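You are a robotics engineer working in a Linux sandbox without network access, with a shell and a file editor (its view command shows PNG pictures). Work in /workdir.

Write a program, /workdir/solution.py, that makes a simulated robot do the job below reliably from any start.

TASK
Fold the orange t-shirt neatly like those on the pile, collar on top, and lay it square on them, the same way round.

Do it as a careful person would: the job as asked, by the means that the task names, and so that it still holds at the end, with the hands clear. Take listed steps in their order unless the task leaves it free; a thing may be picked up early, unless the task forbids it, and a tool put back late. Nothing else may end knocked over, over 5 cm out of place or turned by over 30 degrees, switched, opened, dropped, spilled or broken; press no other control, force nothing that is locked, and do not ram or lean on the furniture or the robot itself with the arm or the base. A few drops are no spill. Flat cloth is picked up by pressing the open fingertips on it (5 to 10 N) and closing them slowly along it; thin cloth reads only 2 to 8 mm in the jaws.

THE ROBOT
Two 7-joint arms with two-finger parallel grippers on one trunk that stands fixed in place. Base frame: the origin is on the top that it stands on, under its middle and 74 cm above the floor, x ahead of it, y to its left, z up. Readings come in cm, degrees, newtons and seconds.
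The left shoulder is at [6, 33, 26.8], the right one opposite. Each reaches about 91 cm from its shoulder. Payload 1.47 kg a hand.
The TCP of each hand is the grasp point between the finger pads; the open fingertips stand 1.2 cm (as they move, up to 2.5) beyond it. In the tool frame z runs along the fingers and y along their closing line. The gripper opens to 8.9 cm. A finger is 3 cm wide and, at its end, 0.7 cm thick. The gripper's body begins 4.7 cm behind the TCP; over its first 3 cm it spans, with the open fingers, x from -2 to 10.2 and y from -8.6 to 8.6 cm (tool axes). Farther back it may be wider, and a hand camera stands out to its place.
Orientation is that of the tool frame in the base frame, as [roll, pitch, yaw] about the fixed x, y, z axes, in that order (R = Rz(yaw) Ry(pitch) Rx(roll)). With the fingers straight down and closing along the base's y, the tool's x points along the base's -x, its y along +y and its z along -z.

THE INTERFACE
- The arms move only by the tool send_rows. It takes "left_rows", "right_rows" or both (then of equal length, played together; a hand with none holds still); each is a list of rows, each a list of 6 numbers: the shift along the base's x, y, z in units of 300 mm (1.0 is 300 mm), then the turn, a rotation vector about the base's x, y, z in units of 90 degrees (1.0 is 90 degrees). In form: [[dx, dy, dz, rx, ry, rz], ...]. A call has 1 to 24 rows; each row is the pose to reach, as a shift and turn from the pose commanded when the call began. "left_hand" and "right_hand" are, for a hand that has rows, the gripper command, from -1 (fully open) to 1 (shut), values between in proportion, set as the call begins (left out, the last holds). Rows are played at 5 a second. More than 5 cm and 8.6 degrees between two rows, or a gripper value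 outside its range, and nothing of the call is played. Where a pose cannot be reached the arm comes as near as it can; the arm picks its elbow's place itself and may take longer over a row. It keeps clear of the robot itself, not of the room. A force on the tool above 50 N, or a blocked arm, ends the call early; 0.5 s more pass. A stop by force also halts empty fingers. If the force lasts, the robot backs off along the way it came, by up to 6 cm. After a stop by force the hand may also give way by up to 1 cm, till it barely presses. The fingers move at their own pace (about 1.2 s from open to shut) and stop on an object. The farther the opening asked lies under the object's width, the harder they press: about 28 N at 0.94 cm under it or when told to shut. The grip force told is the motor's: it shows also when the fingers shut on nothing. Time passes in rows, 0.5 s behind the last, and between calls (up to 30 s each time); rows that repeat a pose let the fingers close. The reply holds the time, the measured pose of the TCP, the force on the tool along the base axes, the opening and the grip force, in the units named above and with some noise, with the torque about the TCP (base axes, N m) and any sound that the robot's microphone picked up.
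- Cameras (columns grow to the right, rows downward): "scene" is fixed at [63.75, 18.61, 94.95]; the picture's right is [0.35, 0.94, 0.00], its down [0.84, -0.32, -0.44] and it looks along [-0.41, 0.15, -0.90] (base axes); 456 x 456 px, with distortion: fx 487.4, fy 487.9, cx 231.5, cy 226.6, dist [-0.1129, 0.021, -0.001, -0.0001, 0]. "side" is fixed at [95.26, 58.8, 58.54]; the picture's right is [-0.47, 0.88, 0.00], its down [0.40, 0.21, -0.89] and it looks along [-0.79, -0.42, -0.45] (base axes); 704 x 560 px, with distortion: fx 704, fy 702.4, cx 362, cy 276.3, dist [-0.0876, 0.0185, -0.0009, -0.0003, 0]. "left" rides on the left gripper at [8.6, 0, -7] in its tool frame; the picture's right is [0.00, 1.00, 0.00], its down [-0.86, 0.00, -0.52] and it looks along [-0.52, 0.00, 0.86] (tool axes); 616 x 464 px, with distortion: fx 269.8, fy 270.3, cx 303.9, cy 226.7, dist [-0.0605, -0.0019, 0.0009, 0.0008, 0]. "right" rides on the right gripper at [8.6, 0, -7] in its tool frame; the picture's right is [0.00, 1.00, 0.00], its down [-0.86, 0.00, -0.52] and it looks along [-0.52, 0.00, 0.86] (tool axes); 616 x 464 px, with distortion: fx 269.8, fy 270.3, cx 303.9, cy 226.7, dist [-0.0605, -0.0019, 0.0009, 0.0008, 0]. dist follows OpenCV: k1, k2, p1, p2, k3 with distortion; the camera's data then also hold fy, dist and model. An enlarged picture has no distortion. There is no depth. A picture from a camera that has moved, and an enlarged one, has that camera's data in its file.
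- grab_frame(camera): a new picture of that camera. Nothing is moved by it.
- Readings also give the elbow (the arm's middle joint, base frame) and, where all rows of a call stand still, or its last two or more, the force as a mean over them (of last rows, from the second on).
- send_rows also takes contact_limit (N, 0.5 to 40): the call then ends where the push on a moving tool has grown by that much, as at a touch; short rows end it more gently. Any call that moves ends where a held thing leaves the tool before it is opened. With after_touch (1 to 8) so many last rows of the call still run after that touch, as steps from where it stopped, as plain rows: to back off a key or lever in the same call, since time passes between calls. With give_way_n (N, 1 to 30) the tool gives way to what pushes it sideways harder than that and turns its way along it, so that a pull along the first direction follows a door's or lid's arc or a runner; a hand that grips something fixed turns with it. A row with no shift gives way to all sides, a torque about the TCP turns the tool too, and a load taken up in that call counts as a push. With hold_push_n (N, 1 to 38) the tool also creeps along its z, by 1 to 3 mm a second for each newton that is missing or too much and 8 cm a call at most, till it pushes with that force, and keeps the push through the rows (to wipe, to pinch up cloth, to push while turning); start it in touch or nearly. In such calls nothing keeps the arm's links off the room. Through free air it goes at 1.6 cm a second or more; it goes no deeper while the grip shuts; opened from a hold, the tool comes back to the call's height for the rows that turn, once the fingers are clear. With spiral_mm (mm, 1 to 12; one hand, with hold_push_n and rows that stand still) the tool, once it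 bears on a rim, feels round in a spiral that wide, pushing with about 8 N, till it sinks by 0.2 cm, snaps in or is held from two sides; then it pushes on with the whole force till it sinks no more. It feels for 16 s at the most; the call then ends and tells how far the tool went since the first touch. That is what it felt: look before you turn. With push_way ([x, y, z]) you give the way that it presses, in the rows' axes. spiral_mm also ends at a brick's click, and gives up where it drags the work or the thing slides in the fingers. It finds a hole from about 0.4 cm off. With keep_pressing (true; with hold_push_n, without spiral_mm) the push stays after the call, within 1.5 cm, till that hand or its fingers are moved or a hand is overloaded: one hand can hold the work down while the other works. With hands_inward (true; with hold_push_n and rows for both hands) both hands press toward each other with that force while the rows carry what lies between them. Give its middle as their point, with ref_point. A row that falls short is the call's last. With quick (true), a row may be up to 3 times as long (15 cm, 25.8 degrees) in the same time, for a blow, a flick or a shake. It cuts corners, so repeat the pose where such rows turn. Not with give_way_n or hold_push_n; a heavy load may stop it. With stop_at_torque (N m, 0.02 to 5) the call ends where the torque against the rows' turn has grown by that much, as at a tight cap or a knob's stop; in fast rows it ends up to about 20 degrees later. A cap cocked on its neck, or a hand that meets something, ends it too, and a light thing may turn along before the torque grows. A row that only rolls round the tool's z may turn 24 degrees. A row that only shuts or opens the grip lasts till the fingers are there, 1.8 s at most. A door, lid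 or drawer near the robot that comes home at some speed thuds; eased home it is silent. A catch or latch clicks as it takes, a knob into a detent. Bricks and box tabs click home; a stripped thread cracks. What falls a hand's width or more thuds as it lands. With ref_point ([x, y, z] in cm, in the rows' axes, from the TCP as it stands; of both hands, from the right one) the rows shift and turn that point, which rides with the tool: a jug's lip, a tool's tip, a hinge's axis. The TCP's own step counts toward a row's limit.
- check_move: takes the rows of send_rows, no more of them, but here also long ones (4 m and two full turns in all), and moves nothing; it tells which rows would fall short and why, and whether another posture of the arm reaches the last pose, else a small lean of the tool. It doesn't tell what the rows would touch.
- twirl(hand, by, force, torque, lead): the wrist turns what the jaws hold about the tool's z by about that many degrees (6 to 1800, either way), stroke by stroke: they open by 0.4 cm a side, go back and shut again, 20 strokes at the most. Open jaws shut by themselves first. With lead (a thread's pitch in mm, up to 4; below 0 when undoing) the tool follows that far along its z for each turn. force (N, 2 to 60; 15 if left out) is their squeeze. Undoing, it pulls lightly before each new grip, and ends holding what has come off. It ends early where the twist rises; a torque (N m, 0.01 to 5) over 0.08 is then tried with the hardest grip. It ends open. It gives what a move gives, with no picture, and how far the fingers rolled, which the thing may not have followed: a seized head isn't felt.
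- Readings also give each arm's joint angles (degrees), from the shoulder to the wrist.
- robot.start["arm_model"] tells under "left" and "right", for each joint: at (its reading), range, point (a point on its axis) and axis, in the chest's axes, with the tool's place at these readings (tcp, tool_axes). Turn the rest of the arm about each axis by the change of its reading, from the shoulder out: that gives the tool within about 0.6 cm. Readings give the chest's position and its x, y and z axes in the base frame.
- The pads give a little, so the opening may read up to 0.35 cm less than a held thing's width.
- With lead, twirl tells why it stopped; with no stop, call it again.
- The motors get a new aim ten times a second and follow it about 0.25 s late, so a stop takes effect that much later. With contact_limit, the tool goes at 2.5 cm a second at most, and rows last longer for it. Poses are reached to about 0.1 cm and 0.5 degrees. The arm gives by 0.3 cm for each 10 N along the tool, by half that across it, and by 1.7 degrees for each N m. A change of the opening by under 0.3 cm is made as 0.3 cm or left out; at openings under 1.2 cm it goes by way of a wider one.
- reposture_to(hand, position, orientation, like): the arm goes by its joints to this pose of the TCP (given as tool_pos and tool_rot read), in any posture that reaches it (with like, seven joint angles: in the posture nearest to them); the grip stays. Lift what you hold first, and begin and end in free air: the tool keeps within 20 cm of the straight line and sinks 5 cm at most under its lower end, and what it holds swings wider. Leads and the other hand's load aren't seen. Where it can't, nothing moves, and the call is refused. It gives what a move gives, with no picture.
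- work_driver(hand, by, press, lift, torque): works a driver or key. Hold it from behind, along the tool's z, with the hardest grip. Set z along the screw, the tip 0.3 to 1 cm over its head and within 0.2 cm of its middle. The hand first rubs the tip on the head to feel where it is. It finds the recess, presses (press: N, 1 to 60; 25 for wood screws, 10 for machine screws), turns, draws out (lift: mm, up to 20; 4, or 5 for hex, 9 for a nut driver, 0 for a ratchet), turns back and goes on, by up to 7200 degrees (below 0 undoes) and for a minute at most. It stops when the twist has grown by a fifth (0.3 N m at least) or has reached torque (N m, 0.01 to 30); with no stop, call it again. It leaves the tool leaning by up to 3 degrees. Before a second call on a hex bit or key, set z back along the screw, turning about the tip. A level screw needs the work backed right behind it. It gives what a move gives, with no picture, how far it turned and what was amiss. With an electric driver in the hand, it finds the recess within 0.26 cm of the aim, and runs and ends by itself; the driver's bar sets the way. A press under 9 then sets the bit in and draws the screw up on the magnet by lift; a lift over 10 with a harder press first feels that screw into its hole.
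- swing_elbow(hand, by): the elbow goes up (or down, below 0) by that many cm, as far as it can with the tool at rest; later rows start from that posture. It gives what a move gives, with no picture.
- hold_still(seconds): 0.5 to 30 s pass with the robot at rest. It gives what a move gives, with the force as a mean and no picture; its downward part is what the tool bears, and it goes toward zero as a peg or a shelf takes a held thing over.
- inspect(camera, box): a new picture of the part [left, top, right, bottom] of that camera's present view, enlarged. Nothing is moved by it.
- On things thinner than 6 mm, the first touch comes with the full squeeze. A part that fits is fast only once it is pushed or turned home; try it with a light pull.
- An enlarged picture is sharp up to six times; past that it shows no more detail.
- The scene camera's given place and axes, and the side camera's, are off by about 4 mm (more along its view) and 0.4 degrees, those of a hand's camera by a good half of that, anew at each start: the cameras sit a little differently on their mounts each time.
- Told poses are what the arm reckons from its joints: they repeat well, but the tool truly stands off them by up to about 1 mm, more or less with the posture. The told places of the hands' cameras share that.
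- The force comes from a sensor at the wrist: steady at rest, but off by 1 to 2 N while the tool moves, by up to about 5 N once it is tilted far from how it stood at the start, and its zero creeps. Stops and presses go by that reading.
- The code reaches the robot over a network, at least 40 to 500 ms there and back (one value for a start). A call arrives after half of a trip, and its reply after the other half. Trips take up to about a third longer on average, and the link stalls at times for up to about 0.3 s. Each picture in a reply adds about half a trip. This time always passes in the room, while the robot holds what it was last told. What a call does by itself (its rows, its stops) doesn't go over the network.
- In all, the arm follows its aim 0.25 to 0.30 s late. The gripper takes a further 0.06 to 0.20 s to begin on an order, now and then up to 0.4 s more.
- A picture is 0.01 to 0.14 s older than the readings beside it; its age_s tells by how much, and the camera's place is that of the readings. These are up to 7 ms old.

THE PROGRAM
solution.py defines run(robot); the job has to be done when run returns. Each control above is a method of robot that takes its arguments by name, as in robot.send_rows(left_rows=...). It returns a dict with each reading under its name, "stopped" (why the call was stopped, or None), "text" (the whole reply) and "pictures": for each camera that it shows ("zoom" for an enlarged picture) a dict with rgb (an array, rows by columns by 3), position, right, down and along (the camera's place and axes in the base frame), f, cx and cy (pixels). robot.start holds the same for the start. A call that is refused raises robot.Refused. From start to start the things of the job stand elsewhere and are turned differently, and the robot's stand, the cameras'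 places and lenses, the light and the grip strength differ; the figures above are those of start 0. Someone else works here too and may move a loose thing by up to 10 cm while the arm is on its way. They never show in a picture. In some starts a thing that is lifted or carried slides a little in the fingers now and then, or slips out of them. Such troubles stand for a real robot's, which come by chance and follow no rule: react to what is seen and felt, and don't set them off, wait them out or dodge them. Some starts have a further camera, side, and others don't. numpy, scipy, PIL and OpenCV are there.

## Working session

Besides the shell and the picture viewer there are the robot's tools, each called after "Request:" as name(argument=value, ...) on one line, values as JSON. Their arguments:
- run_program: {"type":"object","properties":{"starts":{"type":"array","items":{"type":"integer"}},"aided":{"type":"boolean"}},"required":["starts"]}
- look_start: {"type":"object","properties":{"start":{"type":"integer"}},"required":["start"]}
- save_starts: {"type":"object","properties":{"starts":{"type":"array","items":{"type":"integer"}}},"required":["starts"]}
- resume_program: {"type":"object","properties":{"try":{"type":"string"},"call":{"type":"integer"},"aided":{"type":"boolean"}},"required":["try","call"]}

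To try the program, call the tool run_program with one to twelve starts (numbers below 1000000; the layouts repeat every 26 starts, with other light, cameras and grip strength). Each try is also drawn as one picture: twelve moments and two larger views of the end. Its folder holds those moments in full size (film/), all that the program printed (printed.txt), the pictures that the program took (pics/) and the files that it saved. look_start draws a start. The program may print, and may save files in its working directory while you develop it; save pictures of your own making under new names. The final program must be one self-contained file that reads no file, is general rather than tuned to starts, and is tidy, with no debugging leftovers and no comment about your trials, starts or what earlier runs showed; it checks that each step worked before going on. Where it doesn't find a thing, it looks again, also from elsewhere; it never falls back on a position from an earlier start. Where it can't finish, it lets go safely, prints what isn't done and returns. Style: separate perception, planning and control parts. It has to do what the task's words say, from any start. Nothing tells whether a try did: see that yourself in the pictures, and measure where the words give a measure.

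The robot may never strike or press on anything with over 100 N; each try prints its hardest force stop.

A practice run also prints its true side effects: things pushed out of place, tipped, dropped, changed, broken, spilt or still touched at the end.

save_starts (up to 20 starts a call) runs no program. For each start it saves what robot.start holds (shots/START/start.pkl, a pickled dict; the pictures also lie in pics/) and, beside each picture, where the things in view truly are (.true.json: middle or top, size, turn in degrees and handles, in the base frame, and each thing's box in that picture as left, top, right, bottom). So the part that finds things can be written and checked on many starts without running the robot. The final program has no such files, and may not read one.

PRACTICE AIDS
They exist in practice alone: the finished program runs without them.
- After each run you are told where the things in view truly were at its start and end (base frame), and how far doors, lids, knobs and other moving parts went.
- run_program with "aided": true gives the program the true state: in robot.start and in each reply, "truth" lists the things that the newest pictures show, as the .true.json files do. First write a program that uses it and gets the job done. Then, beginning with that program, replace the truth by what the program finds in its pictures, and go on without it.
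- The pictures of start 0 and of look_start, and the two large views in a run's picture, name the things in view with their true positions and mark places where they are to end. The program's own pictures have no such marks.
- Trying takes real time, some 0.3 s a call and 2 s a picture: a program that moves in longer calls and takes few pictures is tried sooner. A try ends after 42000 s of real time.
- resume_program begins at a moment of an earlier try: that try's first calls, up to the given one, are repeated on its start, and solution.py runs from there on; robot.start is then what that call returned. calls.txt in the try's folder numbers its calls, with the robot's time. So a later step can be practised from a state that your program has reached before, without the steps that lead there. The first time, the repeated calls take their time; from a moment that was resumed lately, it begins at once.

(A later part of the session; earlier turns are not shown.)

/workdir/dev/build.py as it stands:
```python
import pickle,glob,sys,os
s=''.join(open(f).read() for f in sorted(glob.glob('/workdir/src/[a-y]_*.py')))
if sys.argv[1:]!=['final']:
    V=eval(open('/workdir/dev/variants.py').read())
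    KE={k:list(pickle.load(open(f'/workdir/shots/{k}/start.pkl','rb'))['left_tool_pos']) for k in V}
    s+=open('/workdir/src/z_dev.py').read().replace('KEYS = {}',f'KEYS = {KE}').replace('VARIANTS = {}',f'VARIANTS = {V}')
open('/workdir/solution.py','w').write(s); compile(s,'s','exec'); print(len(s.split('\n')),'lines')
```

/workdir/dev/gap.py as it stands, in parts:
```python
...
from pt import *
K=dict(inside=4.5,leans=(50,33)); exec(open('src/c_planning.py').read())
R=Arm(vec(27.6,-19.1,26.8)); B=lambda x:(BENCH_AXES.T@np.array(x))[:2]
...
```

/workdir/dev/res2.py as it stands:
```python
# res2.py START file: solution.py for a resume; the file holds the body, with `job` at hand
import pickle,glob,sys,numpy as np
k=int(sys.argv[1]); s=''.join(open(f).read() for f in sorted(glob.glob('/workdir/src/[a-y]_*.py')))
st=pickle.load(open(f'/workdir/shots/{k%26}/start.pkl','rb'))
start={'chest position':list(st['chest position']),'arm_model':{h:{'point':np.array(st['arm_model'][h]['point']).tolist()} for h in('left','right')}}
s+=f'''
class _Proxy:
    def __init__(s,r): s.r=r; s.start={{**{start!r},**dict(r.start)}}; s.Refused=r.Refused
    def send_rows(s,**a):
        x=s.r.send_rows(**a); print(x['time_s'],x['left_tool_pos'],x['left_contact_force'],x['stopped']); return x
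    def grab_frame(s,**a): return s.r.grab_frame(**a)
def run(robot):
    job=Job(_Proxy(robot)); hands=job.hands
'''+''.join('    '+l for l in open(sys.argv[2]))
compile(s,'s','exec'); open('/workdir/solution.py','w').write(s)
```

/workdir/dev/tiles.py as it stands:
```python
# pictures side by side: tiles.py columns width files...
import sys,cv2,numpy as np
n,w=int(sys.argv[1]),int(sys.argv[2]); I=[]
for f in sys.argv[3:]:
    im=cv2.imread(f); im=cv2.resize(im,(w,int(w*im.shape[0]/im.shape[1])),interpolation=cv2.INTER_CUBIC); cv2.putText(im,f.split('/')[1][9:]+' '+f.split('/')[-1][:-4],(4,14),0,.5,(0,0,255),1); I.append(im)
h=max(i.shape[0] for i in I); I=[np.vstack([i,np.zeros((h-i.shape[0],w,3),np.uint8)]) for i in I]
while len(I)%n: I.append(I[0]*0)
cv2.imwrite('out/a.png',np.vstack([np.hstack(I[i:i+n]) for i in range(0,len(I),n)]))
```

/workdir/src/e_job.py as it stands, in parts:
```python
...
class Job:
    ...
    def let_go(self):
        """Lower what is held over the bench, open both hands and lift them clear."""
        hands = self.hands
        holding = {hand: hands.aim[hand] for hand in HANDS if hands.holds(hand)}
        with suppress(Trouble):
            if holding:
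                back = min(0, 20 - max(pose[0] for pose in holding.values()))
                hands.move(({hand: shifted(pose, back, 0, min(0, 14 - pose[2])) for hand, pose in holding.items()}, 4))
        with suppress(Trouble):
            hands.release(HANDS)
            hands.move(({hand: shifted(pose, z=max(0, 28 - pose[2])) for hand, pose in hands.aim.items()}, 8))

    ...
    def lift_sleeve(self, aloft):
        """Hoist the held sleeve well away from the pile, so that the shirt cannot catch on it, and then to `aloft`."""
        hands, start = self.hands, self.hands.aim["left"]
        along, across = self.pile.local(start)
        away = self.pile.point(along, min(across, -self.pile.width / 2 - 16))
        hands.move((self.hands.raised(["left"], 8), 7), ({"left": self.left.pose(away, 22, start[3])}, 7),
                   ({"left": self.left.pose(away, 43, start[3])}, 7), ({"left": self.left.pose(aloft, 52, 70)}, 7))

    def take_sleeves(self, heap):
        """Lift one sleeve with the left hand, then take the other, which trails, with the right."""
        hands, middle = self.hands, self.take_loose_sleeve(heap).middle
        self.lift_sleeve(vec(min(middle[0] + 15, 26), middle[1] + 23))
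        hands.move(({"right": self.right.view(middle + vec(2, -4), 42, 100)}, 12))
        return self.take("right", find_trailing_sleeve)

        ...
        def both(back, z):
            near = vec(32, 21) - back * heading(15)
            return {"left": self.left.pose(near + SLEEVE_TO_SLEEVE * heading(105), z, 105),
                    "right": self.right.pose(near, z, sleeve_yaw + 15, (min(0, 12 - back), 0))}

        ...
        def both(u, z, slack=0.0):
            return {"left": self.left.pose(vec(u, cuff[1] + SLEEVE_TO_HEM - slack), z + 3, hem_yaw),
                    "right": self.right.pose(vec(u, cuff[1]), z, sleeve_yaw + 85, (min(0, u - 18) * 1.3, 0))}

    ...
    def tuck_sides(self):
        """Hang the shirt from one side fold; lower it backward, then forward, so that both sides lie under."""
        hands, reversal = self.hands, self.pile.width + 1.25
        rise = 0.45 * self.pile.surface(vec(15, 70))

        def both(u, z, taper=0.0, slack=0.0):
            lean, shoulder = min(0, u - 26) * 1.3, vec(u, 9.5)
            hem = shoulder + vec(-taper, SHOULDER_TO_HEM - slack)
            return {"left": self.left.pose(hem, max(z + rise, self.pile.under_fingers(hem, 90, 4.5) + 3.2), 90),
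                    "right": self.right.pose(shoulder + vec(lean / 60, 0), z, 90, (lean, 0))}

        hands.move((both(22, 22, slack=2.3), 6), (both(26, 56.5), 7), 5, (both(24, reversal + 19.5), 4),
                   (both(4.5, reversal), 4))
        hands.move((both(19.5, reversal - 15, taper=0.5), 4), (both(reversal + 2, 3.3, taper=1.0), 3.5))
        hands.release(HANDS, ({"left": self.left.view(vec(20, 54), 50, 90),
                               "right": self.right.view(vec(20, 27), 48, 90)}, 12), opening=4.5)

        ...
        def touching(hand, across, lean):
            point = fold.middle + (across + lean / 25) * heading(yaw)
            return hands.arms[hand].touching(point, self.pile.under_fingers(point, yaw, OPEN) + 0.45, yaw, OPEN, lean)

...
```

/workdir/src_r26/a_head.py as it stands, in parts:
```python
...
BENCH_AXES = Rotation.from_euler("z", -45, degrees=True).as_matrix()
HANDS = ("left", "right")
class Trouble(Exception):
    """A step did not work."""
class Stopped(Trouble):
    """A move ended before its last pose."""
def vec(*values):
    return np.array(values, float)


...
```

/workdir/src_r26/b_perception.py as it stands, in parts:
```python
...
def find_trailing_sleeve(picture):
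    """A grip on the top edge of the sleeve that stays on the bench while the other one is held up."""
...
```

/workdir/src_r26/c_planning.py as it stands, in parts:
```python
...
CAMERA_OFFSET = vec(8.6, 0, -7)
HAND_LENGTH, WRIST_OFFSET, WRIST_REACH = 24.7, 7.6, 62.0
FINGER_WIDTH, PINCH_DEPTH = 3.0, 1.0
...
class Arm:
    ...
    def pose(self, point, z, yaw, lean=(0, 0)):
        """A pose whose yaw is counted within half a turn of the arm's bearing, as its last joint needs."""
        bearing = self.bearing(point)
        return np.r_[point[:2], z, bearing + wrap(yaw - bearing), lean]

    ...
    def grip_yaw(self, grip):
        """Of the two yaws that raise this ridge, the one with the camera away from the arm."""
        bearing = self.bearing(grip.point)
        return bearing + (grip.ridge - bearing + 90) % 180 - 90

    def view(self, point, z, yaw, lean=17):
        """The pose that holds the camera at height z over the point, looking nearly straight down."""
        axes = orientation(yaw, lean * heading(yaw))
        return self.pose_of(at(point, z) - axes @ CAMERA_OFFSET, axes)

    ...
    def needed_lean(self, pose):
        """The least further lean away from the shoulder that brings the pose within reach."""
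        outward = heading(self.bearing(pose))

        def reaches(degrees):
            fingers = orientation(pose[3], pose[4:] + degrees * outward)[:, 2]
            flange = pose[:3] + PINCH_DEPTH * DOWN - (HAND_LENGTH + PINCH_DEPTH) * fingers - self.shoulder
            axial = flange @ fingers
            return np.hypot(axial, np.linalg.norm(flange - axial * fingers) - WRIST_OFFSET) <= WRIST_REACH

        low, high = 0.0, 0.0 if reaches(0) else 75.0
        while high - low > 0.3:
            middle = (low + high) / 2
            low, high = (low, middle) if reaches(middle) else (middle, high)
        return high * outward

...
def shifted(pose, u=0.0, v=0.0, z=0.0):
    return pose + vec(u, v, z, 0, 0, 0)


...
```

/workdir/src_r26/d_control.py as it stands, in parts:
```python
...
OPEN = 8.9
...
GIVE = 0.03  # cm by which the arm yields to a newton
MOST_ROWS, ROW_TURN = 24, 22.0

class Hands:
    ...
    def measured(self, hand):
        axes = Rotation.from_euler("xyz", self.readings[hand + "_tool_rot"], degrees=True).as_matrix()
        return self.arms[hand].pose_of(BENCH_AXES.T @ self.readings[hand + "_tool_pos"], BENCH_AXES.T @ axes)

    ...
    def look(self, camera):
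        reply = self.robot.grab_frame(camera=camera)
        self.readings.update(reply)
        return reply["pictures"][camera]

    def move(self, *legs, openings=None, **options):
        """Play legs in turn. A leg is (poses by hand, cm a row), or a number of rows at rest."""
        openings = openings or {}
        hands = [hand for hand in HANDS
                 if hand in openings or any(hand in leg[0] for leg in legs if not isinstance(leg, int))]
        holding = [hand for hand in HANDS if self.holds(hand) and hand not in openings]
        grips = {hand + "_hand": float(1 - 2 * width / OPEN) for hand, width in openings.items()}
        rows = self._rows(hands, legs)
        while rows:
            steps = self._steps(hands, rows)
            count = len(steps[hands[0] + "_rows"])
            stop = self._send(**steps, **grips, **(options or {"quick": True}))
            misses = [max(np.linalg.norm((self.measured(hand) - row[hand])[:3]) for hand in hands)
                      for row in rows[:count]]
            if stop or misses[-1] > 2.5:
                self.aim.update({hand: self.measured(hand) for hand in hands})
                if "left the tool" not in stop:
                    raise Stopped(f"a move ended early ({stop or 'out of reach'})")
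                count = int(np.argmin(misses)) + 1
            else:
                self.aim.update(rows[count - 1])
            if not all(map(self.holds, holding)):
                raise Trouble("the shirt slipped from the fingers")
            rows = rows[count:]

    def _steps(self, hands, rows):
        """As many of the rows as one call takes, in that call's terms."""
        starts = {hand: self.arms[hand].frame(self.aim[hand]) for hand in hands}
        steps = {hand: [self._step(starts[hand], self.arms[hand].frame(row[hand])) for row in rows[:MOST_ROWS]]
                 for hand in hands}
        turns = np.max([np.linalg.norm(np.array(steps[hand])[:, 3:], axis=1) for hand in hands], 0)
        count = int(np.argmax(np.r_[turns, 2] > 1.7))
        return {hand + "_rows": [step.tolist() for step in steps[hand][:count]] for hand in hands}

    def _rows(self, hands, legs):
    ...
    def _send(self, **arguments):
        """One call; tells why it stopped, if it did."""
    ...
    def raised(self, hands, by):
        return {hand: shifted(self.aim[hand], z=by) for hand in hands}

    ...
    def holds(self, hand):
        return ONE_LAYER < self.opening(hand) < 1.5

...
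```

```bash
cd /workdir; for k in 4180 14 18 5224; do echo == $k; sed -n '/lift_sleeve/,$p' runs/028_start$k/log.txt | cut -c1-700 | grep -v '^   look'; done
```

```text
== 4180
t=43.6 lift_sleeve | l [16.1,66.0,52.0] L12 F[-0.2,0.2,-0.9] w0.51 el-15 j7 33 
t=46.2  | r [4.2,33.3,32.8] L17 F[-0.1,0.1,0.2] w8.88 el27 j7 25 
   > find_trailing_sleeve Grip [0.4, 39.9] 82
   JOINTS [-46.6, 17.7, 63.3, 57.1, -19.5, 102.2, 32.6] [14.3, 9.4, 60.9, 99.7, -15.9, 60.2, 24.7] [-14.7, 38.9, 54.0] [27.4, -10.4, 55.3]
   CHECK down [[2.3, 36.6, 21.2], [0.4, 39.9, 9.5], [0.4, 39.9, 4.0], [0.4, 39.9, 2.5]] every row is in reach
   CHECK along u [[6.1, 35.5, 22.7], [8.1, 37.7, 12.6], [10.0, 39.9, 2.5], [8.0, 39.9, 2.5], [6.0, 39.9, 2.5], [4.0, 39.9, 2.5], [2.0, 39.9, 2.5], [0.0, 39.9, 2.5], [-2.0, 39.9, 2.5], [-4.0, 39.9, 2.5], [-6.0, 39.9, 2.5], [-8.0, 39.9, 2.5]] every row is in reach
t=47.8  | l [27.1,63.0,51.9] L21 F[-0.1,0.8,-1.2] w0.51 el-12 j7 44 
   > find_trailing_sleeve Grip [2.3, 43.5] 66
   JOINTS [-32.2, 21.5, 61.0, 56.6, -24.5, 91.2, 43.8] [14.3, 9.4, 60.9, 99.7, -15.8, 60.2, 24.6] [-11.7, 39.3, 53.1] [27.4, -10.5, 55.3]
   CHECK down [[3.5, 36.7, 25.1], [2.9, 40.1, 17.3], [2.3, 43.5, 9.5], [2.3, 43.5, 4.0], [2.3, 43.5, 2.5]] every row is in reach
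   CHECK along u [[6.1, 36.7, 22.7], [8.1, 40.1, 12.6], [10.0, 43.5, 2.5], [8.0, 43.5, 2.5], [6.0, 43.5, 2.5], [4.0, 43.5, 2.5], [2.0, 43.5, 2.5], [0.0, 43.5, 2.5], [-2.0, 43.5, 2.5], [-4.0, 43.5, 2.5], [-6.0, 43.5, 2.5], [-8.0, 43.5, 2.5]] every row is in reach
   > find_trailing_sleeve Grip [2.3, 43.5] 65
t=50.0 take/pinch/pinch/press | r [2.3,43.6,2.5] L0 F[-0.6,-0.2,2.8] w5.01 el24 j7 62 
t=50.9 take/pinch/pinch/press | r [2.2,43.6,2.5] L0 F[-0.3,-1.1,5.4] w5.04 el24 j7 62 
t=54.3 take/pinch/pinch | r [2.3,43.5,5.1] L0 F[0.9,0.6,0.1] w0.24 el24 j7 62 
real 1892
== 14
t=29.1 lift_sleeve | l [18.8,61.8,52.0] L10 F[0.1,0.3,-0.6] w0.65 el-11 j7 28 
t=30.9  | r [6.9,28.9,32.8] L17 F[0.4,0.7,0.8] w8.89 el21 j7 6 
   > find_trailing_sleeve Grip [2.3, 39.4] 80
   JOINTS [4.7, 10.0, -2.1, 57.7, 0.4, 102.0, 27.8] [1.2, -12.6, 63.2, 111.4, 9.8, 57.7, 6.5] [-11.4, 34.4, 54.7] [21.4, -18.8, 55.9]
   CHECK down [[5.4, 32.4, 25.1], [3.9, 35.9, 17.3], [2.3, 39.4, 9.5], [2.3, 39.4, 4.0], [2.3, 39.4, 2.5]] every row is in reach
   CHECK along u [[7.9, 32.4, 22.7], [9.0, 35.9, 12.6], [10.0, 39.4, 2.5], [8.0, 39.4, 2.5], [6.0, 39.4, 2.5], [4.0, 39.4, 2.5], [2.0, 39.4, 2.5], [0.0, 39.4, 2.5], [-2.0, 39.4, 2.5], [-4.0, 39.4, 2.5], [-6.0, 39.4, 2.5], [-8.0, 39.4, 2.5]] every row is in reach
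t=33.1  | l [27.0,58.8,52.0] L17 F[-0.3,0.4,-1.2] w0.65 el-10 j7 36 
   > find_trailing_sleeve Grip [3.1, 40.8] 71
   JOINTS [10.1, 12.4, 1.0, 57.3, -0.2, 93.3, 35.9] [1.4, -12.9, 63.0, 111.7, 10.1, 57.4, 6.3] [-9.7, 34.0, 54.3] [21.3, -18.9, 55.9]
   CHECK down [[5.6, 32.9, 25.1], [4.4, 36.8, 17.3], [3.1, 40.8, 9.5], [3.1, 40.8, 4.0], [3.1, 40.8, 2.5]] every row is in reach
   CHECK along u [[7.9, 32.9, 22.7], [9.0, 36.8, 12.6], [10.0, 40.8, 2.5], [8.0, 40.8, 2.5], [6.0, 40.8, 2.5], [4.0, 40.8, 2.5], [2.0, 40.8, 2.5], [0.0, 40.8, 2.5], [-2.0, 40.8, 2.5], [-4.0, 40.8, 2.5], [-6.0, 40.8, 2.5], [-8.0, 40.8, 2.5]] every row is in reach
   > find_trailing_sleeve Grip [3.1, 40.8] 72
t=36.3 take/pinch/pinch/press | r [3.1,40.8,2.5] L0 F[-0.1,0.4,3.1] w5.0 el27 j7 61 
t=37.3 take/pinch/pinch/press | r [3.1,40.8,2.4] L0 F[-0.2,-0.8,5.6] w5.04 el27 j7 61 
t=40.4 take/pinch/pinch | r [3.2,40.8,5.1] L0 F[-0.1,0.4,-0.2] w0.25 el27 j7 60 
real 1391
== 18
t=27.8 lift_sleeve | l [17.1,63.2,52.0] L10 F[0.1,0.0,-1.1] w0.56 el-12 j7 27 
t=29.5  | r [5.0,30.4,32.9] L17 F[-0.1,0.4,-0.1] w8.88 el25 j7 18 
   > find_trailing_sleeve Grip [-0.9, 39.6] 76
   JOINTS [-10.3, 9.9, 13.6, 58.0, -3.1, 102.4, 26.9] [16.2, -1.3, 54.5, 106.5, -4.2, 58.1, 17.6] [-12.4, 35.1, 54.8] [24.9, -14.9, 56.2]
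   CHECK down [[3.1, 33.5, 25.1], [1.1, 36.6, 17.3], [-0.9, 39.6, 9.5], [-0.9, 39.6, 4.0], [-0.9, 39.6, 2.5]] every row is in reach
   CHECK along u [[6.7, 33.5, 22.7], [8.3, 36.6, 12.6], [10.0, 39.6, 2.5], [8.0, 39.6, 2.5], [6.0, 39.6, 2.5], [4.0, 39.6, 2.5], [2.0, 39.6, 2.5], [0.0, 39.6, 2.5], [-2.0, 39.6, 2.5], [-4.0, 39.6, 2.5], [-6.0, 39.6, 2.5], [-8.0, 39.6, 2.5]] every row is in reach
t=32.3  | l [27.0,60.3,52.0] L18 F[-0.1,-0.1,-1.2] w0.56 el-10 j7 37 
   > find_trailing_sleeve Grip [1.3, 43.3] 60
   JOINTS [-2.8, 13.8, 16.8, 56.5, -4.9, 92.3, 36.9] [16.2, -1.6, 54.4, 106.7, -3.9, 57.7, 17.4] [-10.0, 35.4, 54.1] [25.0, -15.1, 56.2]
   CHECK down [[3.8, 34.7, 25.1], [2.5, 39.0, 17.3], [1.3, 43.3, 9.5], [1.3, 43.3, 4.0], [1.3, 43.3, 2.5]] every row is in reach
   CHECK along u [[6.7, 34.7, 22.7], [8.3, 39.0, 12.6], [10.0, 43.3, 2.5], [8.0, 43.3, 2.5], [6.0, 43.3, 2.5], [4.0, 43.3, 2.5], [2.0, 43.3, 2.5], [0.0, 43.3, 2.5], [-2.0, 43.3, 2.5], [-4.0, 43.3, 2.5], [-6.0, 43.3, 2.5], [-8.0, 43.3, 2.5]] every row is in reach
   > find_trailing_sleeve Grip [1.2, 43.3] 60
t=34.9 take/pinch/pinch/press | r [1.2,43.3,2.5] L0 F[0.2,-0.4,3.2] w5.0 el23 j7 67 
t=35.8 take/pinch/pinch/press | r [1.2,43.3,2.5] L0 F[-0.1,-0.3,4.6] w5.0 el23 j7 68 
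t=39.5 take/pinch/pinch | r [1.2,43.2,5.1] L0 F[-0.1,-0.0,-0.3] w0.24 el23 j7 67 
real 1433
== 5224
t=39.2 lift_sleeve | l [25.4,66.3,52.1] L22 F[-0.3,-0.0,-0.8] w0.51 el-11 j7 32 
t=40.6  | r [13.4,33.5,32.9] L17 F[0.4,0.5,-0.2] w8.88 el26 j7 6 
   > find_trailing_sleeve Grip [10.4, 41.7] 77
   JOINTS [-13.9, 14.8, 24.4, 58.2, -7.6, 86.2, 32.3] [20.3, -1.0, 40.2, 106.4, -1.5, 57.9, 6.2] [-11.0, 36.8, 53.9] [25.9, -14.5, 56.2]
   CHECK down [[12.4, 36.2, 25.1], [11.4, 39.0, 17.3], [10.4, 41.7, 9.5], [10.4, 41.7, 4.0], [10.4, 41.7, 2.5]] every row is in reach
   CHECK along u [[12.3, 36.2, 22.7], [11.1, 39.0, 12.6], [10.0, 41.7, 2.5], [8.0, 41.7, 2.5], [6.0, 41.7, 2.5], [4.0, 41.7, 2.5], [2.0, 41.7, 2.5], [0.0, 41.7, 2.5], [-2.0, 41.7, 2.5], [-4.0, 41.7, 2.5], [-6.0, 41.7, 2.5], [-8.0, 41.7, 2.5]] every row is in reach
   > find_trailing_sleeve Grip [10.4, 41.5] 78
t=42.6 take/pinch/pinch/press | r [10.4,41.5,2.4] L0 F[-0.1,-0.0,3.9] w5.01 el27 j7 43 
t=45.5 take/pinch/pinch | r [10.4,41.5,5.3] L0 F[-0.2,0.1,0.4] w0.33 el27 j7 42 
real 1655
```

```bash
cd /workdir; python3 dev/tiles.py 3 560 $(ls runs/028_start4180/pics/*_right.png | sed -n '2,3p') $(ls runs/028_start5224/pics/*_right.png | sed -n '2p') $(ls runs/028_start14/pics/*_right.png | sed -n '2,3p') $(ls runs/028_start18/pics/*_right.png | sed -n '3p')
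```

```text
(no output)
```

View /workdir/out/a.png

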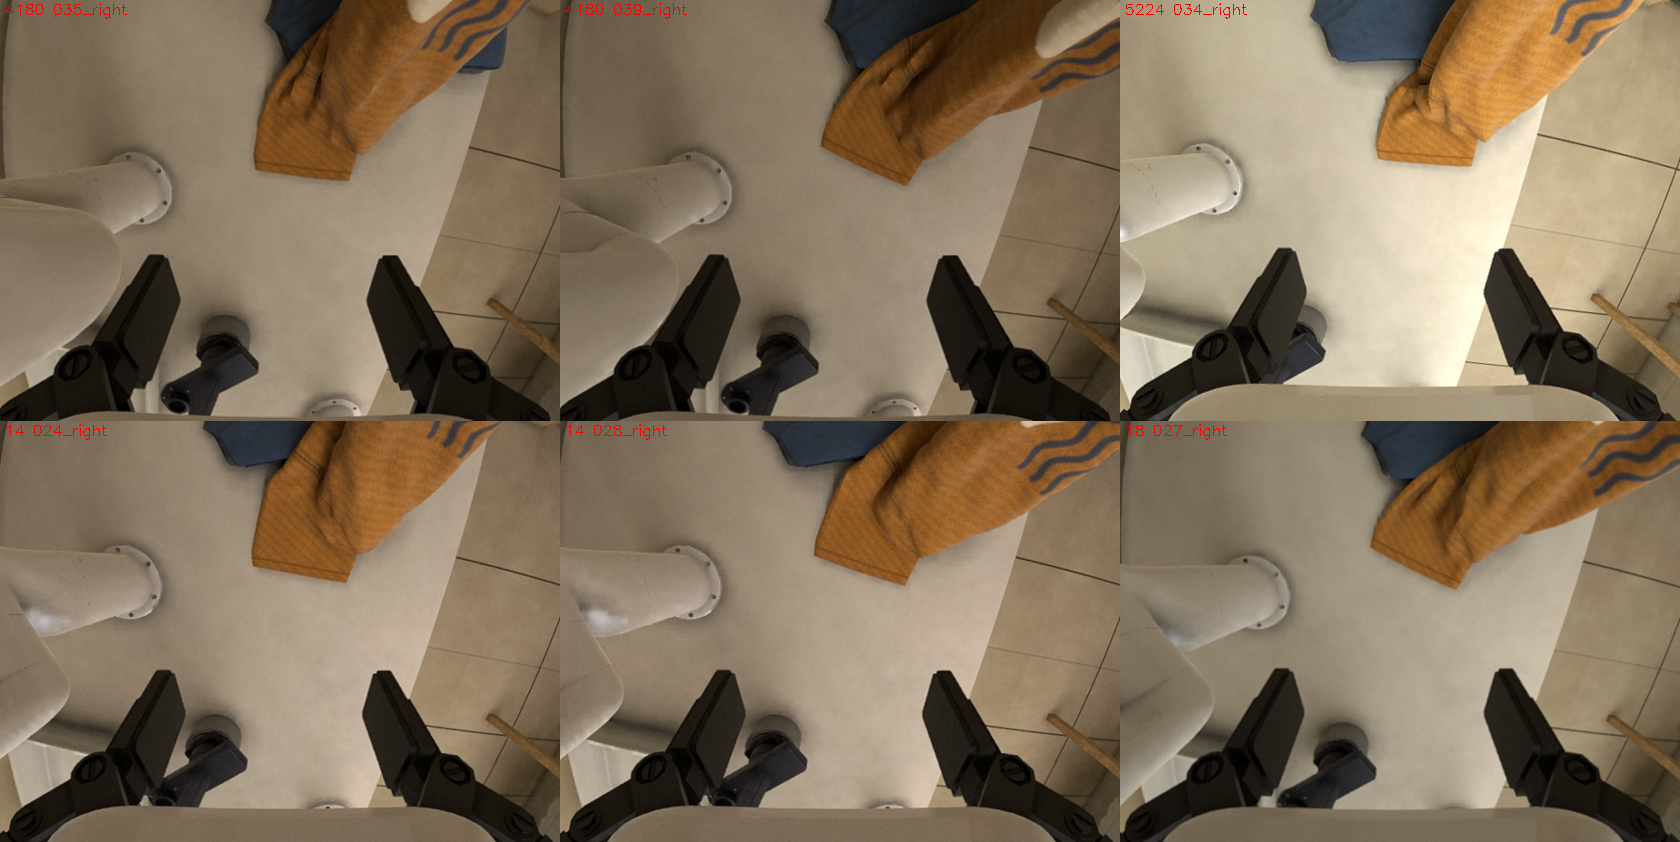

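```bash
cd /workdir; cat > dev/body3.py <<'E'
R=robot
def show(tag):
    L=hands.readings; print(tag,'R',np.round(hands.measured('right'),1).tolist(),'J',L['left_joint angles'],L['right_joint angles'],np.round(BENCH_AXES.T@L['left_elbow'],1).tolist()); print('   TEXT',L['text'][:900].replace('\n',' | '))
show('start')
grip=find_trailing_sleeve(robot.start['pictures']['right']); arm=job.right; yaw=arm.grip_yaw(grip); pose=arm.touching(grip.point,0.2,yaw,5); print(grip,yaw)
legs=[({'right':shifted(pose,z=7)},12),({'right':shifted(pose,z=1.5)},6),({'right':shifted(pose,z=0.5)},2)]
def attempt(tag):
    st=hands._steps(['right'],hands._rows(['right'],legs)); print(tag,'CHECK',R.check_move(**st)['text'][:600])
    try: hands.move(*legs,openings={'right':5}); show(tag+' ok'); return True
    except Trouble as e: show(tag+' '+str(e)); return False
if attempt('first'): return
hands.look('side'); hands.look('scene')
if attempt('again'): return
try: hands.readings.update(R.swing_elbow(hand='left',by=8)); show('swung')
except R.Refused as e: print('refused',e)
if attempt('after swing'): return
hands.aim['left']=job.left.pose(vec(16.1,66),52,70)
hands.move(({'left':job.left.pose(vec(27,63),52,70)},4)); attempt('after drag')
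E
python3 dev/res2.py 4180 dev/body3.py
```

```text
(no output)
```

Request:
resume_program(try="026_start4180", call=27, aided=true)

```text
start 4180: the program ran to its end; ended at 47 s after 6 calls; force stops 0; side effects: ts pile was pushed out of place; ts shirt is still touched; picture: runs/029_start4180/film.png
truly, at the start (base frame, cm): orange t-shirt middle [31.6, 28.6, 2.8], its own corners (two of the hem, then the upper outer ends) [[41.0, 31.5, 0.1], [30.8, 37.1, 1.8], [46.4, 30.4, 0.1], [22.3, 16.2, 0.1]], the middle of its top edge [22.6, 41.8, 1.3], 18% lying open; folded t-shirt middle [62.8, 43.9, 2.9], turned 54.0 degrees; folded t-shirt middle [61.4, 44.8, 0.9], turned 51.0 degrees
truly, at the end (base frame, cm): orange t-shirt middle [49.3, 29.7, 17.8], its own corners (two of the hem, then the upper outer ends) [[50.7, 24.0, 0.3], [46.3, 32.4, 4.1], [61.8, 35.8, 50.5], [26.4, 27.4, 0.4]], the middle of its top edge [56.9, 36.1, 15.5], 17% lying open; folded t-shirt middle [58.0, 36.2, 2.9], turned 56.0 degrees; folded t-shirt middle [56.7, 37.0, 0.9], turned 54.0 degrees
en
Grip(point=array([-0.60603057, 41.29828091]), ridge=89.01089298375997) 89.01089298375996
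first CHECK right hand would fall short: row 1, 2, 3, 4, 5 (row 1: the arm would meet the other arm; short by 2.9 cm and 2.0 degrees; another posture of the arm reaches the last pose)
44.5 [57.14, 36.02, 51.97] [0.4, 0.4, -0.7] None
first a move ended early (out of reach) R [2.3, 35.0, 27.8, 97.7, -2.2, 13.2] J [-48.8, 17.8, 65.1, 57.0, -19.8, 103.7, 31.8] [22.6, 21.8, 58.1, 95.4, -26.7, 62.1, 34.6] [-15.1, 39.0, 54.0]
   TEXT time_s: 44.5 | left_tool_pos: [57.14, 36.02, 51.97] | left_tool_rot: [176.0, -10.0, 25.1] | left_contact_force: [0.4, 0.4, -0.7] | left_torque: [-0.05, 0.06, -0.06] | left_grip_width: 0.45 | left_finger_force: 24.8 | left_joint angles: [-48.8, 17.8, 65.1, 57.0, -19.8, 103.7, 31.8] | left_elbow: [16.89, 38.2, 54.0] | right_tool_pos: [26.23, 22.91, 27.76] | right_tool_rot: [-179.6, -13.4, 52.7] | right_contact_force: [0.3, 0.1, -0.2] | right_torque: [0.0, 0.04, 0.01] | right_grip_width: 5.01 | right_finger_force: 0.1 | right_joint angles: [22.6, 21.8, 58.1, 95.4, -26.7, 62.1, 34.6] | right_elbow: [16.71, -23.7, 53.01] | right hand out of reach, approached as far as the arm can: row 1 (row 1: the arm would meet the other arm; short by 3.0 cm and 2.0 degrees) | right joints allow a turn about the tool's z of: [150.0, -60.0] | chest position: [-0.0, 0.0, 26.8] | chest axes: [[1.0, 0.0, 0.0], [0.0, 1.0, 0.0], [0.0, 0.0, 1.0]]
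again CHECK every row is in reach
46.5 [57.14, 36.01, 52.06] [0.0, 0.2, -0.9] None
again ok R [-0.6, 41.3, 3.0, 89.0, -0.1, 0.0] J [-48.4, 18.0, 65.0, 56.6, -20.0, 103.9, 31.9] [45.5, 60.1, 40.2, 70.1, -38.8, 63.0, 44.4] [-15.0, 39.0, 54.0]
   TEXT time_s: 46.5 | left_tool_pos: [57.14, 36.01, 52.06] | left_tool_rot: [176.0, -10.0, 25.1] | left_contact_force: [0.0, 0.2, -0.9] | left_torque: [-0.02, 0.0, -0.06] | left_grip_width: 0.45 | left_finger_force: 24.4 | left_joint angles: [-48.4, 18.0, 65.0, 56.6, -20.0, 103.9, 31.9] | left_elbow: [17.0, 38.2, 54.01] | right_tool_pos: [28.78, 29.65, 3.03] | right_tool_rot: [-179.9, 0.0, 44.0] | right_contact_force: [-0.1, -0.1, 0.7] | right_torque: [0.02, -0.03, -0.01] | right_grip_width: 5.01 | right_finger_force: 0.1 | right_joint angles: [45.5, 60.1, 40.2, 70.1, -38.8, 63.0, 44.4] | right_elbow: [22.79, -11.11, 37.89] | right joints allow a turn about the tool's z of: [160.0, -230.0] | chest position: [-0.0, 0.0, 26.8] | chest axes: [[1.0, 0.0, 0.0], [0.0, 1.0, 0.0], [0.0, 0.0, 1.0]]
```

```bash
cd /workdir; python3 - <<'E'
def sub(f,a,b):
    s=open(f).read(); assert s.count(a)==1,(f,a); open(f,'w').write(s.replace(a,b))
# a move carries on after a row that fell short
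s=open('src/d_control.py').read()
old=s[s.index('    def move(self'):s.index('    def _steps(')]
new='''    def move(self, *legs, openings=None, **options):
        """Play legs in turn. A leg is (poses by hand, cm a row), or a number of rows at rest.

        Where a row falls short, as when the arms come close, the move goes on from there toward the next one.
        """
        openings = openings or {}
        hands = [hand for hand in HANDS
                 if hand in openings or any(hand in leg[0] for leg in legs if not isinstance(leg, int))]
        holding = [hand for hand in HANDS if self.holds(hand) and hand not in openings]
        grips = {hand + "_hand": float(1 - 2 * width / OPEN) for hand, width in openings.items()}
        rows, breaks = self._rows(hands, legs), 0
        while rows:
            steps = self._steps(hands, rows)
            count = len(steps[hands[0] + "_rows"])
            stop = self._send(**steps, **grips, **(options or {"quick": True}))
            misses = [max(np.linalg.norm((self.measured(hand) - row[hand])[:3]) for hand in hands)
                      for row in rows[:count]]
            if stop or misses[-1] > 2.5:
                self.aim.update({hand: self.measured(hand) for hand in hands})
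                breaks += 1
                if breaks > MOST_BREAKS or stop and "left the tool" not in stop:
                    raise Stopped(f"a move ended early ({stop or 'out of reach'})")
                rows = self._rows(hands, [(row, 7) for row in rows[int(np.argmin(misses)) + 1:] or rows[-1:]])
            else:
                self.aim.update(rows[count - 1])
                rows = rows[count:]
            if not all(map(self.holds, holding)):
                raise Trouble("the shirt slipped from the fingers")

'''
sub('src/d_control.py',old,new)
sub('src/d_control.py','MOST_ROWS, ROW_TURN = 24, 22.0','MOST_ROWS, ROW_TURN, MOST_BREAKS = 24, 22.0, 3')
sub('src/c_planning.py','0.0 if reaches(0) else 75.0','0.0 if reaches(0) else max(0.0, MOST_LEAN - pose[4:] @ outward)')
sub('src/c_planning.py','HAND_LENGTH, WRIST_OFFSET, WRIST_REACH = 24.7, 7.6, 62.0','HAND_LENGTH, WRIST_OFFSET, WRIST_REACH, MOST_LEAN = 24.7, 7.6, 62.0, 66.0')
sub('src/e_job.py','hands.move((self.hands.raised(["left"], 8), 7)','hands.move((hands.raised(["left"], 8), 7)')
sub('src/e_job.py','''self.right.view(middle + vec(2, -4), 42, 100)}, 12))''','''self.right.view(vec(max(middle[0] + 2, 9), middle[1] - 4), 42, 100)}, 12))''')
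sub('src/e_job.py','''        hands.move((both(22, 22, slack=2.3), 6), (both(26, 56.5), 7), 5, (both(24, reversal + 19.5), 4),
                   (both(4.5, reversal), 4))''','''        hands.move((hands.raised(HANDS, 12), 4), (both(25, 28, slack=2.3), 6), (both(26, 56.5), 7), 5,
                   (both(24, reversal + 19.5), 4), (both(4.5, reversal), 4))''')
sub('src/e_job.py','back = min(0, 20 - max','back = min(0, 30 - max')
E
grep -n "take_loose_sleeve\|spread_shoulder\|tuck_sides" runs/023_start112/log.txt | cut -c1-200; grep -ho " L[0-9]* " runs/023_*/log.txt | sort | uniq -c | sort -k2.2n | tail -5; cat dev/lrun.py | head -60
```

```text
15:t=19.1 take_sleeves/take_loose_sleeve/survey | l [5.2,59.3,48.8] L17 F[-0.2,-0.1,-0.1] w8.89 el-19 j7 -56 | r [41.0,0.0,36.0] L0 F[-0.1,0.2,0.2] w8.89 el19 j7 -43 
18:t=20.8 take_sleeves/take_loose_sleeve | l [22.5,39.8,25.0] L0 F[0.0,-0.6,-0.8] w8.89 el-15 j7 22 
21:t=22.6 take_sleeves/take_loose_sleeve/pinch/pinch/press | l [22.3,40.6,2.7] L0 F[0.2,1.2,7.0] w6.08 el-10 j7 41 
22:t=29.7 take_sleeves/take_loose_sleeve/pinch/pinch | l [22.2,40.5,5.4] L0 F[-0.1,0.1,-0.1] w0.51 el-11 j7 36 
36:t=60.9 spread_shoulder | l [11.9,71.2,27.4] L0 F[-0.1,-1.3,-0.4] w0.51 el-2 j7 14 | r [11.8,15.0,24.5] L11 F[-0.4,1.2,-0.6] w0.27 el21 j7 -85 
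37:t=63.3 spread_shoulder | l [35.0,71.2,6.9] L0 F[-0.4,-1.4,-0.4] w0.51 el7 j7 32 | r [35.0,15.0,4.0] L0 F[-0.6,1.7,0.3] w0.27 el29 j7 -98 
38:t=66.4 spread_shoulder/release | r [18.0,16.2,28.8] L17 F[0.4,-0.4,0.0] w4.95 el13 j7 -26 
41:t=68.3 spread_shoulder/take/pinch/pinch/press | r [15.4,16.2,2.6] L0 F[-0.5,-1.9,8.6] w4.95 el11 j7 0 
42:t=75.0 spread_shoulder/take/pinch/pinch | r [15.5,16.1,5.3] L0 F[0.3,0.7,0.0] w0.39 el12 j7 4 
43:t=80.5 tuck_sides | l [4.5,71.8,31.0] L0 F[0.0,-3.0,-0.7] w0.51 el-7 j7 12 | r [4.0,9.6,28.6] L28 F[-0.8,2.8,-1.9] w0.39 el14 j7 -11 
44:t=83.5 tuck_sides | l [29.5,71.8,6.0] L0 F[-0.4,-2.8,0.1] w0.51 el7 j7 25 | r [30.1,9.9,3.5] L0 F[-0.9,2.3,1.3] w0.43 el16 j7 -39 
45:t=86.6 tuck_sides/release | l [20.0,48.2,40.8] L17 F[-0.1,0.5,0.0] w4.52 el-11 j7 42 | r [19.9,21.1,38.9] L17 F[0.3,0.1,0.2] w4.49 el9 j7 -20 
     18  L14 
     24  L16 
     39  L42 
     85  L17 
    248  L0 
# local run of solution.py: lrun.py start [key=value ...]
import sys,os,pickle,time,traceback,numpy as np
sys.path.insert(0,'/workdir/dev')
from world import *
k=int(sys.argv[1]); opt={a.split('=')[0]:eval(a.split('=')[1]) for a in sys.argv[2:]}; tag=opt.pop('tag',k); src=opt.pop('src','/workdir/solution.py'); cols=opt.pop('cols',7)
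s=Sim(k,**{'c':1.8,**opt}); X=pickle.load(open('/workdir/dev/heap.pk','rb'))[:,:3].astype(float); A=X[s.c.at(*TIP)]*[1,1,0]; C=X.mean(0)*[1,1,0]
rA=np.array(s.heap['own_corners'][2])*[1,1,0]; rC=np.array(s.heap['centre'])*[1,1,0]; az=lambda d:np.degrees(np.arctan2(d[1],d[0]))
s.c.X[:,:3]=(X-A)@rz(az(rA-rC)-az(A-C)).T+rA+(rA-rC)*.15
d=f'/tmp/l{tag}'; os.makedirs(d,exist_ok=True); os.chdir(d); open('log.txt','w').close()
s.begin(); g={'__name__':'__main__'}; exec(compile(open(src).read(),src,'exec'),g); N=[0,0]
tick=s.tick
def tick2(aim,dt=.02):
    tick(aim,dt); H=s.H['left']; L=(H.p-s.pc)@s.pR
    if H.p[2]<3 and H.w>8 and abs(L[1])<18 and 13<abs(L[0])<15.5:
        d=(15.5-abs(L[0]))*-np.sign(L[0]); old=(s.pc.copy(),s.pR.copy()); s.pc=s.pc+s.pR[:,0]*d; a=np.degrees(np.arctan2(H.R[1,0],H.R[0,0])); a0=np.degrees(np.arctan2(s.pR[1,0],s.pR[0,0])); da=(a-a0+90)%180-90; s.pR=rz(a0+da)
        s.pile=dict(s.pile,centre=[*s.pc[:2],2.9],yaw=a0+da); s.__dict__.pop('fixed',None); X=s.c.X[:,:3]
        if X[:,2].min()>2: s.c.X[:,:3]=(X-old[0])@old[1]@s.pR.T+s.pc
s.tick=tick2
def tk(b,what):
    N[0]+=1
    if isinstance(what,dict): cv2.imwrite(f'{N[0]:03d}.png',what['rgb'][:,:,::-1]); return
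    if what=='take_sleeves' and not N[1]:
        N[1]=1
        L=s.H['left']; p=np.array(s.heap['own_corners'][3])+UV(3,2); e=(L.p-p); e/=np.linalg.norm(e); n=np.cross(e*[1,1,0],EZ); n/=np.linalg.norm(n); U=s.c.U
        s.c.W[:]=s.c.W0; s.c.V[:]=0; s.c.since=1e9; Lh=np.linalg.norm((L.p-p)[:2]); eh=np.cross(EZ,n); t=(U[:,0]+35.8); hgt=np.clip(t-16,0,None)/53.3*(L.p[2]-1); run=np.where(t<16,t,16+(t-16)/53.3*(Lh-16))
        s.c.X[:,:3]=p*[1,1,0]+np.outer(run,eh)+np.outer(U[:,1]-12,n)+np.outer(hgt+.5,EZ)+np.outer(.14*U[:,2],np.array([0,0,1.]))-np.outer(.14*U[:,2]*(t>16),eh)
        L.pin=np.where(np.hypot(U[:,0]-33.3,U[:,1]-12.5)<2.2)[0]; L.L0=(s.c.X[L.pin,:3]-L.p)@L.R; L.w0=L.w+1e-3; L.tent=False; s.c.W[L.pin]=0; L.L0[:,1]*=5; s.wait(2.5); b.readings.update(s.reply())
    if 'press' not in what and 'survey' not in what and 'pinch' not in what: s.snap(what)
g['take']=tk
g['find_heap']=lambda p:g['Heap']((TAB.T@rC)[:2],(TAB.T@s.pt(*TIP))[:2],45); g['find_loose_sleeve']=lambda p,*a:g['Grip']((TAB.T@s.pt(TIP[0]-2,TIP[1]))[:2],45)
g['find_trailing_sleeve']=lambda p:g['Grip']((TAB.T@s.pt(2.5-TIP[0],TIP[1]))[:2],70)
def soft(name,f):
    o=g[name]
    def h(*a):
        try: return o(*a)
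        except g['Trouble'] as e: print('  (truth for',name,e,')'); return f(*a)
    g[name]=h
soft('find_hem',lambda p,i:g['Grip']((TAB.T@s.pt(i-HW,LEN-2))[:2],15))
soft('find_shoulder',lambda p,*i:g['Grip']((TAB.T@s.pt(-15,4.5))[:2],77))
try: g['run'](s)
except Exception: traceback.print_exc()
print(tag,'t',round(s.t),s.score()); pickle.dump(s.c.X,open('X.pk','wb')); sheet([cv2.resize(f,None,fx=.72,fy=.72,interpolation=cv2.INTER_AREA) for f in s.film],f'/workdir/out/l{tag}.png',cols)
```

```bash
cd /workdir; sed -i 's/(both(25, 28, slack=2.3), 6)/(both(22, 28, slack=2.3), 6)/' src/e_job.py; grep -h "left the tool" runs/0[12]*/log.txt | cut -c1-260 | head; grep -c "left the tool" runs/0[12]*/log.txt | grep -v ":0"; python3 dev/build.py; (time timeout 550 python3 dev/lrun.py 3 c=1.5) 2>&1 | tail -8; tail -32 /tmp/l3/log.txt | cut -c1-190
```

```text
t=21.2 take_sleeves/grip/pinch | l [1.5,51.1,7.5] L0 off0.0 F[0.1,0.2,0.0] w0.0 el-20 stopped in row 7 (left hand): the held thing left the tool; the commanded pose is now the measured one
t=8.5 pinch_layers | l [-28.1,62.2,2.5] L0 off0.0 F[-0.4,-4.6,17.0] w1.48 el-20 j7 -7 | r [26.5,10.1,2.9] L24 off0.0 F[-0.4,-0.3,0.5] w0.0 el29 j7 -138 stopped in row 1 (left hand): the held thing left the tool; the commanded pose is now the measured one
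<run_path>.Trouble: a move ended early (stopped in row 1 (left hand): the held thing left the tool; the commanded pose is now the measured one)
t=9.1 pinch_layers | l [-28.1,62.1,2.5] L0 F[-1.6,-2.8,6.1] w3.37 el-20 j7 -7 | r [26.3,10.1,3.0] L25 F[0.4,-2.3,4.7] w1.78 el29 j7 -138 stopped in row 1 (right hand): the held thing left the tool; the commanded pose is now the measured one
runs/010_start0/log.txt:1
runs/012_start3/log.txt:2
runs/013_start3/log.txt:1
1042 lines
  (truth for find_shoulder the shoulder does not lie straight )
Not done: the shirt is 5.8 cm off an edge of the pile; a side of the shirt bulges by 4.3 cm
3 t 133 {'x': (np.float64(-0.3), np.float64(5.1)), 'y': (np.float64(-4.0), np.float64(-1.8)), 'size': (31.0, 41.1), 'ang': -9.8, 'fill': np.float64(0.811), 'neck': [1.6, 14.6, 5.0], 'top': 14.5}

real	1m55.421s
user	1m55.194s
sys	0m0.290s
t=93.4 lay_on_pile | l [9.4,43.2,42.8] L0 F[0.0,0.0,0.0] w0.6 el-25 j7 149 | r [28.4,43.8,42.8] L44 F[0.0,0.0,0.0] w0.6 el41 j7 -90 
t=97.1 lay_on_pile | l [-11.0,72.5,42.8] L0 F[0.0,0.0,0.0] w0.6 el-18 j7 24 | r [-6.8,53.9,42.8] L50 F[0.0,0.0,0.0] w0.6 el20 j7 30 
   look left  own [[-6.2,58.8,24.7],[-8.3,80.5,30.3],[-5.4,70.6,20.8],[-3.9,59.6,11.2]] neck [-10.7,62.7,9.2] top 46.6 size None top [10.3,66.5] 11
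   > track_pile Pile [10.7, 66.5] 11.0 29.3x37.9
t=101.8 lay_on_pile | l [24.8,79.3,8.6] L14 F[0.0,0.0,0.0] w0.6 el2 j7 56 | r [29.0,60.7,8.6] L47 F[0.0,0.0,0.0] w0.6 el41 j7 -17 
t=103.9 lay_on_pile/release | l [26.5,78.3,16.4] L13 F[0.0,0.0,0.0] w4.0 el1 j7 57 | r [29.1,35.8,30.6] L47 F[0.0,0.0,0.0] w4.0 el44 j7 -10 
PILE [10.7, 66.5] 11.0
t=105.4 square_up/look_at_fit | l [12.0,60.2,41.4] L14 F[0.0,0.0,0.0] w4.0 el-20 j7 65 | r [41.0,0.0,36.2] L0 F[0.0,0.0,0.0] w4.0 el38 j7 -10 
   look left  own [[18.2,60.3,7.4],[18.0,82.5,6.1],[5.0,74.6,4.9],[3.6,58.8,4.4]] neck [-4.3,65.3,5.0] top 14.4 size None top [10.3,66.5] 11
   > find_fit Fit(overhangs=array([-0.84613191,  5.82842344,  1.29652812,  4.24815194]), side=np.float64(-11.176422497234293), bulge=np.float64(4.404385760935256), station=np.float64(13.4054
t=111.1 square_up/pat_bulge | l [17.6,55.0,6.7] L0 F[0.0,0.0,0.0] w4.5 el-9 j7 59 
t=113.6 square_up/pat_bulge | l [18.7,49.1,16.6] L0 F[0.0,0.0,0.0] w4.5 el-16 j7 72 
PILE [10.7, 66.5] 11.0
t=114.9 square_up/look_at_fit | l [12.0,60.2,41.4] L14 F[0.0,0.0,0.0] w4.5 el-20 j7 66 | r [41.0,0.0,36.2] L0 F[0.0,0.0,0.0] w4.0 el38 j7 -10 
   look left  own [[18.1,60.4,7.2],[18.1,82.6,6.1],[4.9,74.7,4.9],[3.6,58.8,4.3]] neck [-4.3,65.3,5.0] top 14.5 size None top [10.3,66.5] 11
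   > find_fit Fit(overhangs=array([-0.85447567,  5.83418901,  1.23850971,  4.26003788]), side=np.float64(-11.175767944045322), bulge=np.float64(4.2507997927533445), station=np.float64(15.008
t=120.6 square_up/pat_bulge | l [17.6,55.1,6.7] L0 F[0.0,0.0,0.0] w4.5 el-8 j7 58 
t=123.1 square_up/pat_bulge | l [18.7,49.3,16.6] L0 F[0.0,0.0,0.0] w4.5 el-16 j7 72 
PILE [10.7, 66.5] 11.0
t=124.4 square_up/look_at_fit | l [12.0,60.2,41.4] L14 F[0.0,0.0,0.0] w4.5 el-20 j7 66 | r [41.0,0.0,36.2] L0 F[0.0,0.0,0.0] w4.0 el38 j7 -10 
   look left  own [[18.0,60.2,7.0],[18.1,82.6,6.1],[4.9,74.7,4.9],[3.6,58.8,4.4]] neck [-4.4,65.3,5.0] top 14.5 size None top [10.3,66.5] 11
   > find_fit Fit(overhangs=array([-0.85447567,  5.827007  ,  1.23300211,  4.25542041]), side=np.float64(-11.171019886775543), bulge=np.float64(4.253376741634611), station=np.float64(14.9976
   > plan_return 9.6 -15.1
t=126.3 return_pile/push_pile | l [6.2,47.0,6.8] L16 F[0.0,0.0,0.0] w8.9 el-21 j7 102 
t=128.0 return_pile/push_pile/feel | l [6.2,47.0,2.2] L16 F[0.0,0.0,0.0] w8.9 el-15 j7 112 
t=131.1 return_pile/push_pile | l [0.7,58.4,15.8] L16 F[0.0,0.0,0.0] w8.9 el-27 j7 53 
PILE [10.2, 76.1] -4.0
t=132.4 return_pile/look_at_fit | l [9.7,69.7,41.4] L14 F[0.0,0.0,0.0] w8.9 el-17 j7 36 | r [41.0,0.0,36.2] L0 F[0.0,0.0,0.0] w4.0 el38 j7 -10 
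   look left  own [[15.8,66.7,7.0],[21.4,88.3,6.1],[6.6,83.9,4.9],[1.4,68.7,4.3]] neck [-4.7,77.1,5.0] top 14.5 size None top [9.8,74.6] -3
   > find_fit Fit(overhangs=array([-1.17868327,  6.08178594,  2.6216241 ,  2.72139874]), side=np.float64(-12.889143886995383), bulge=np.float64(4.154936338610204), station=np.float64(15.2271
   > plan_return 1.5 -3.4
real 114
```

```bash
cd /workdir; python3 dev/build.py final; awk 'length>120' solution.py | wc -l; python3 -m pyflakes solution.py 2>&1 | head; rm -rf src_r30; cp -r src src_r30
```

```text
963 lines
0
python3.13: No module named pyflakes
```

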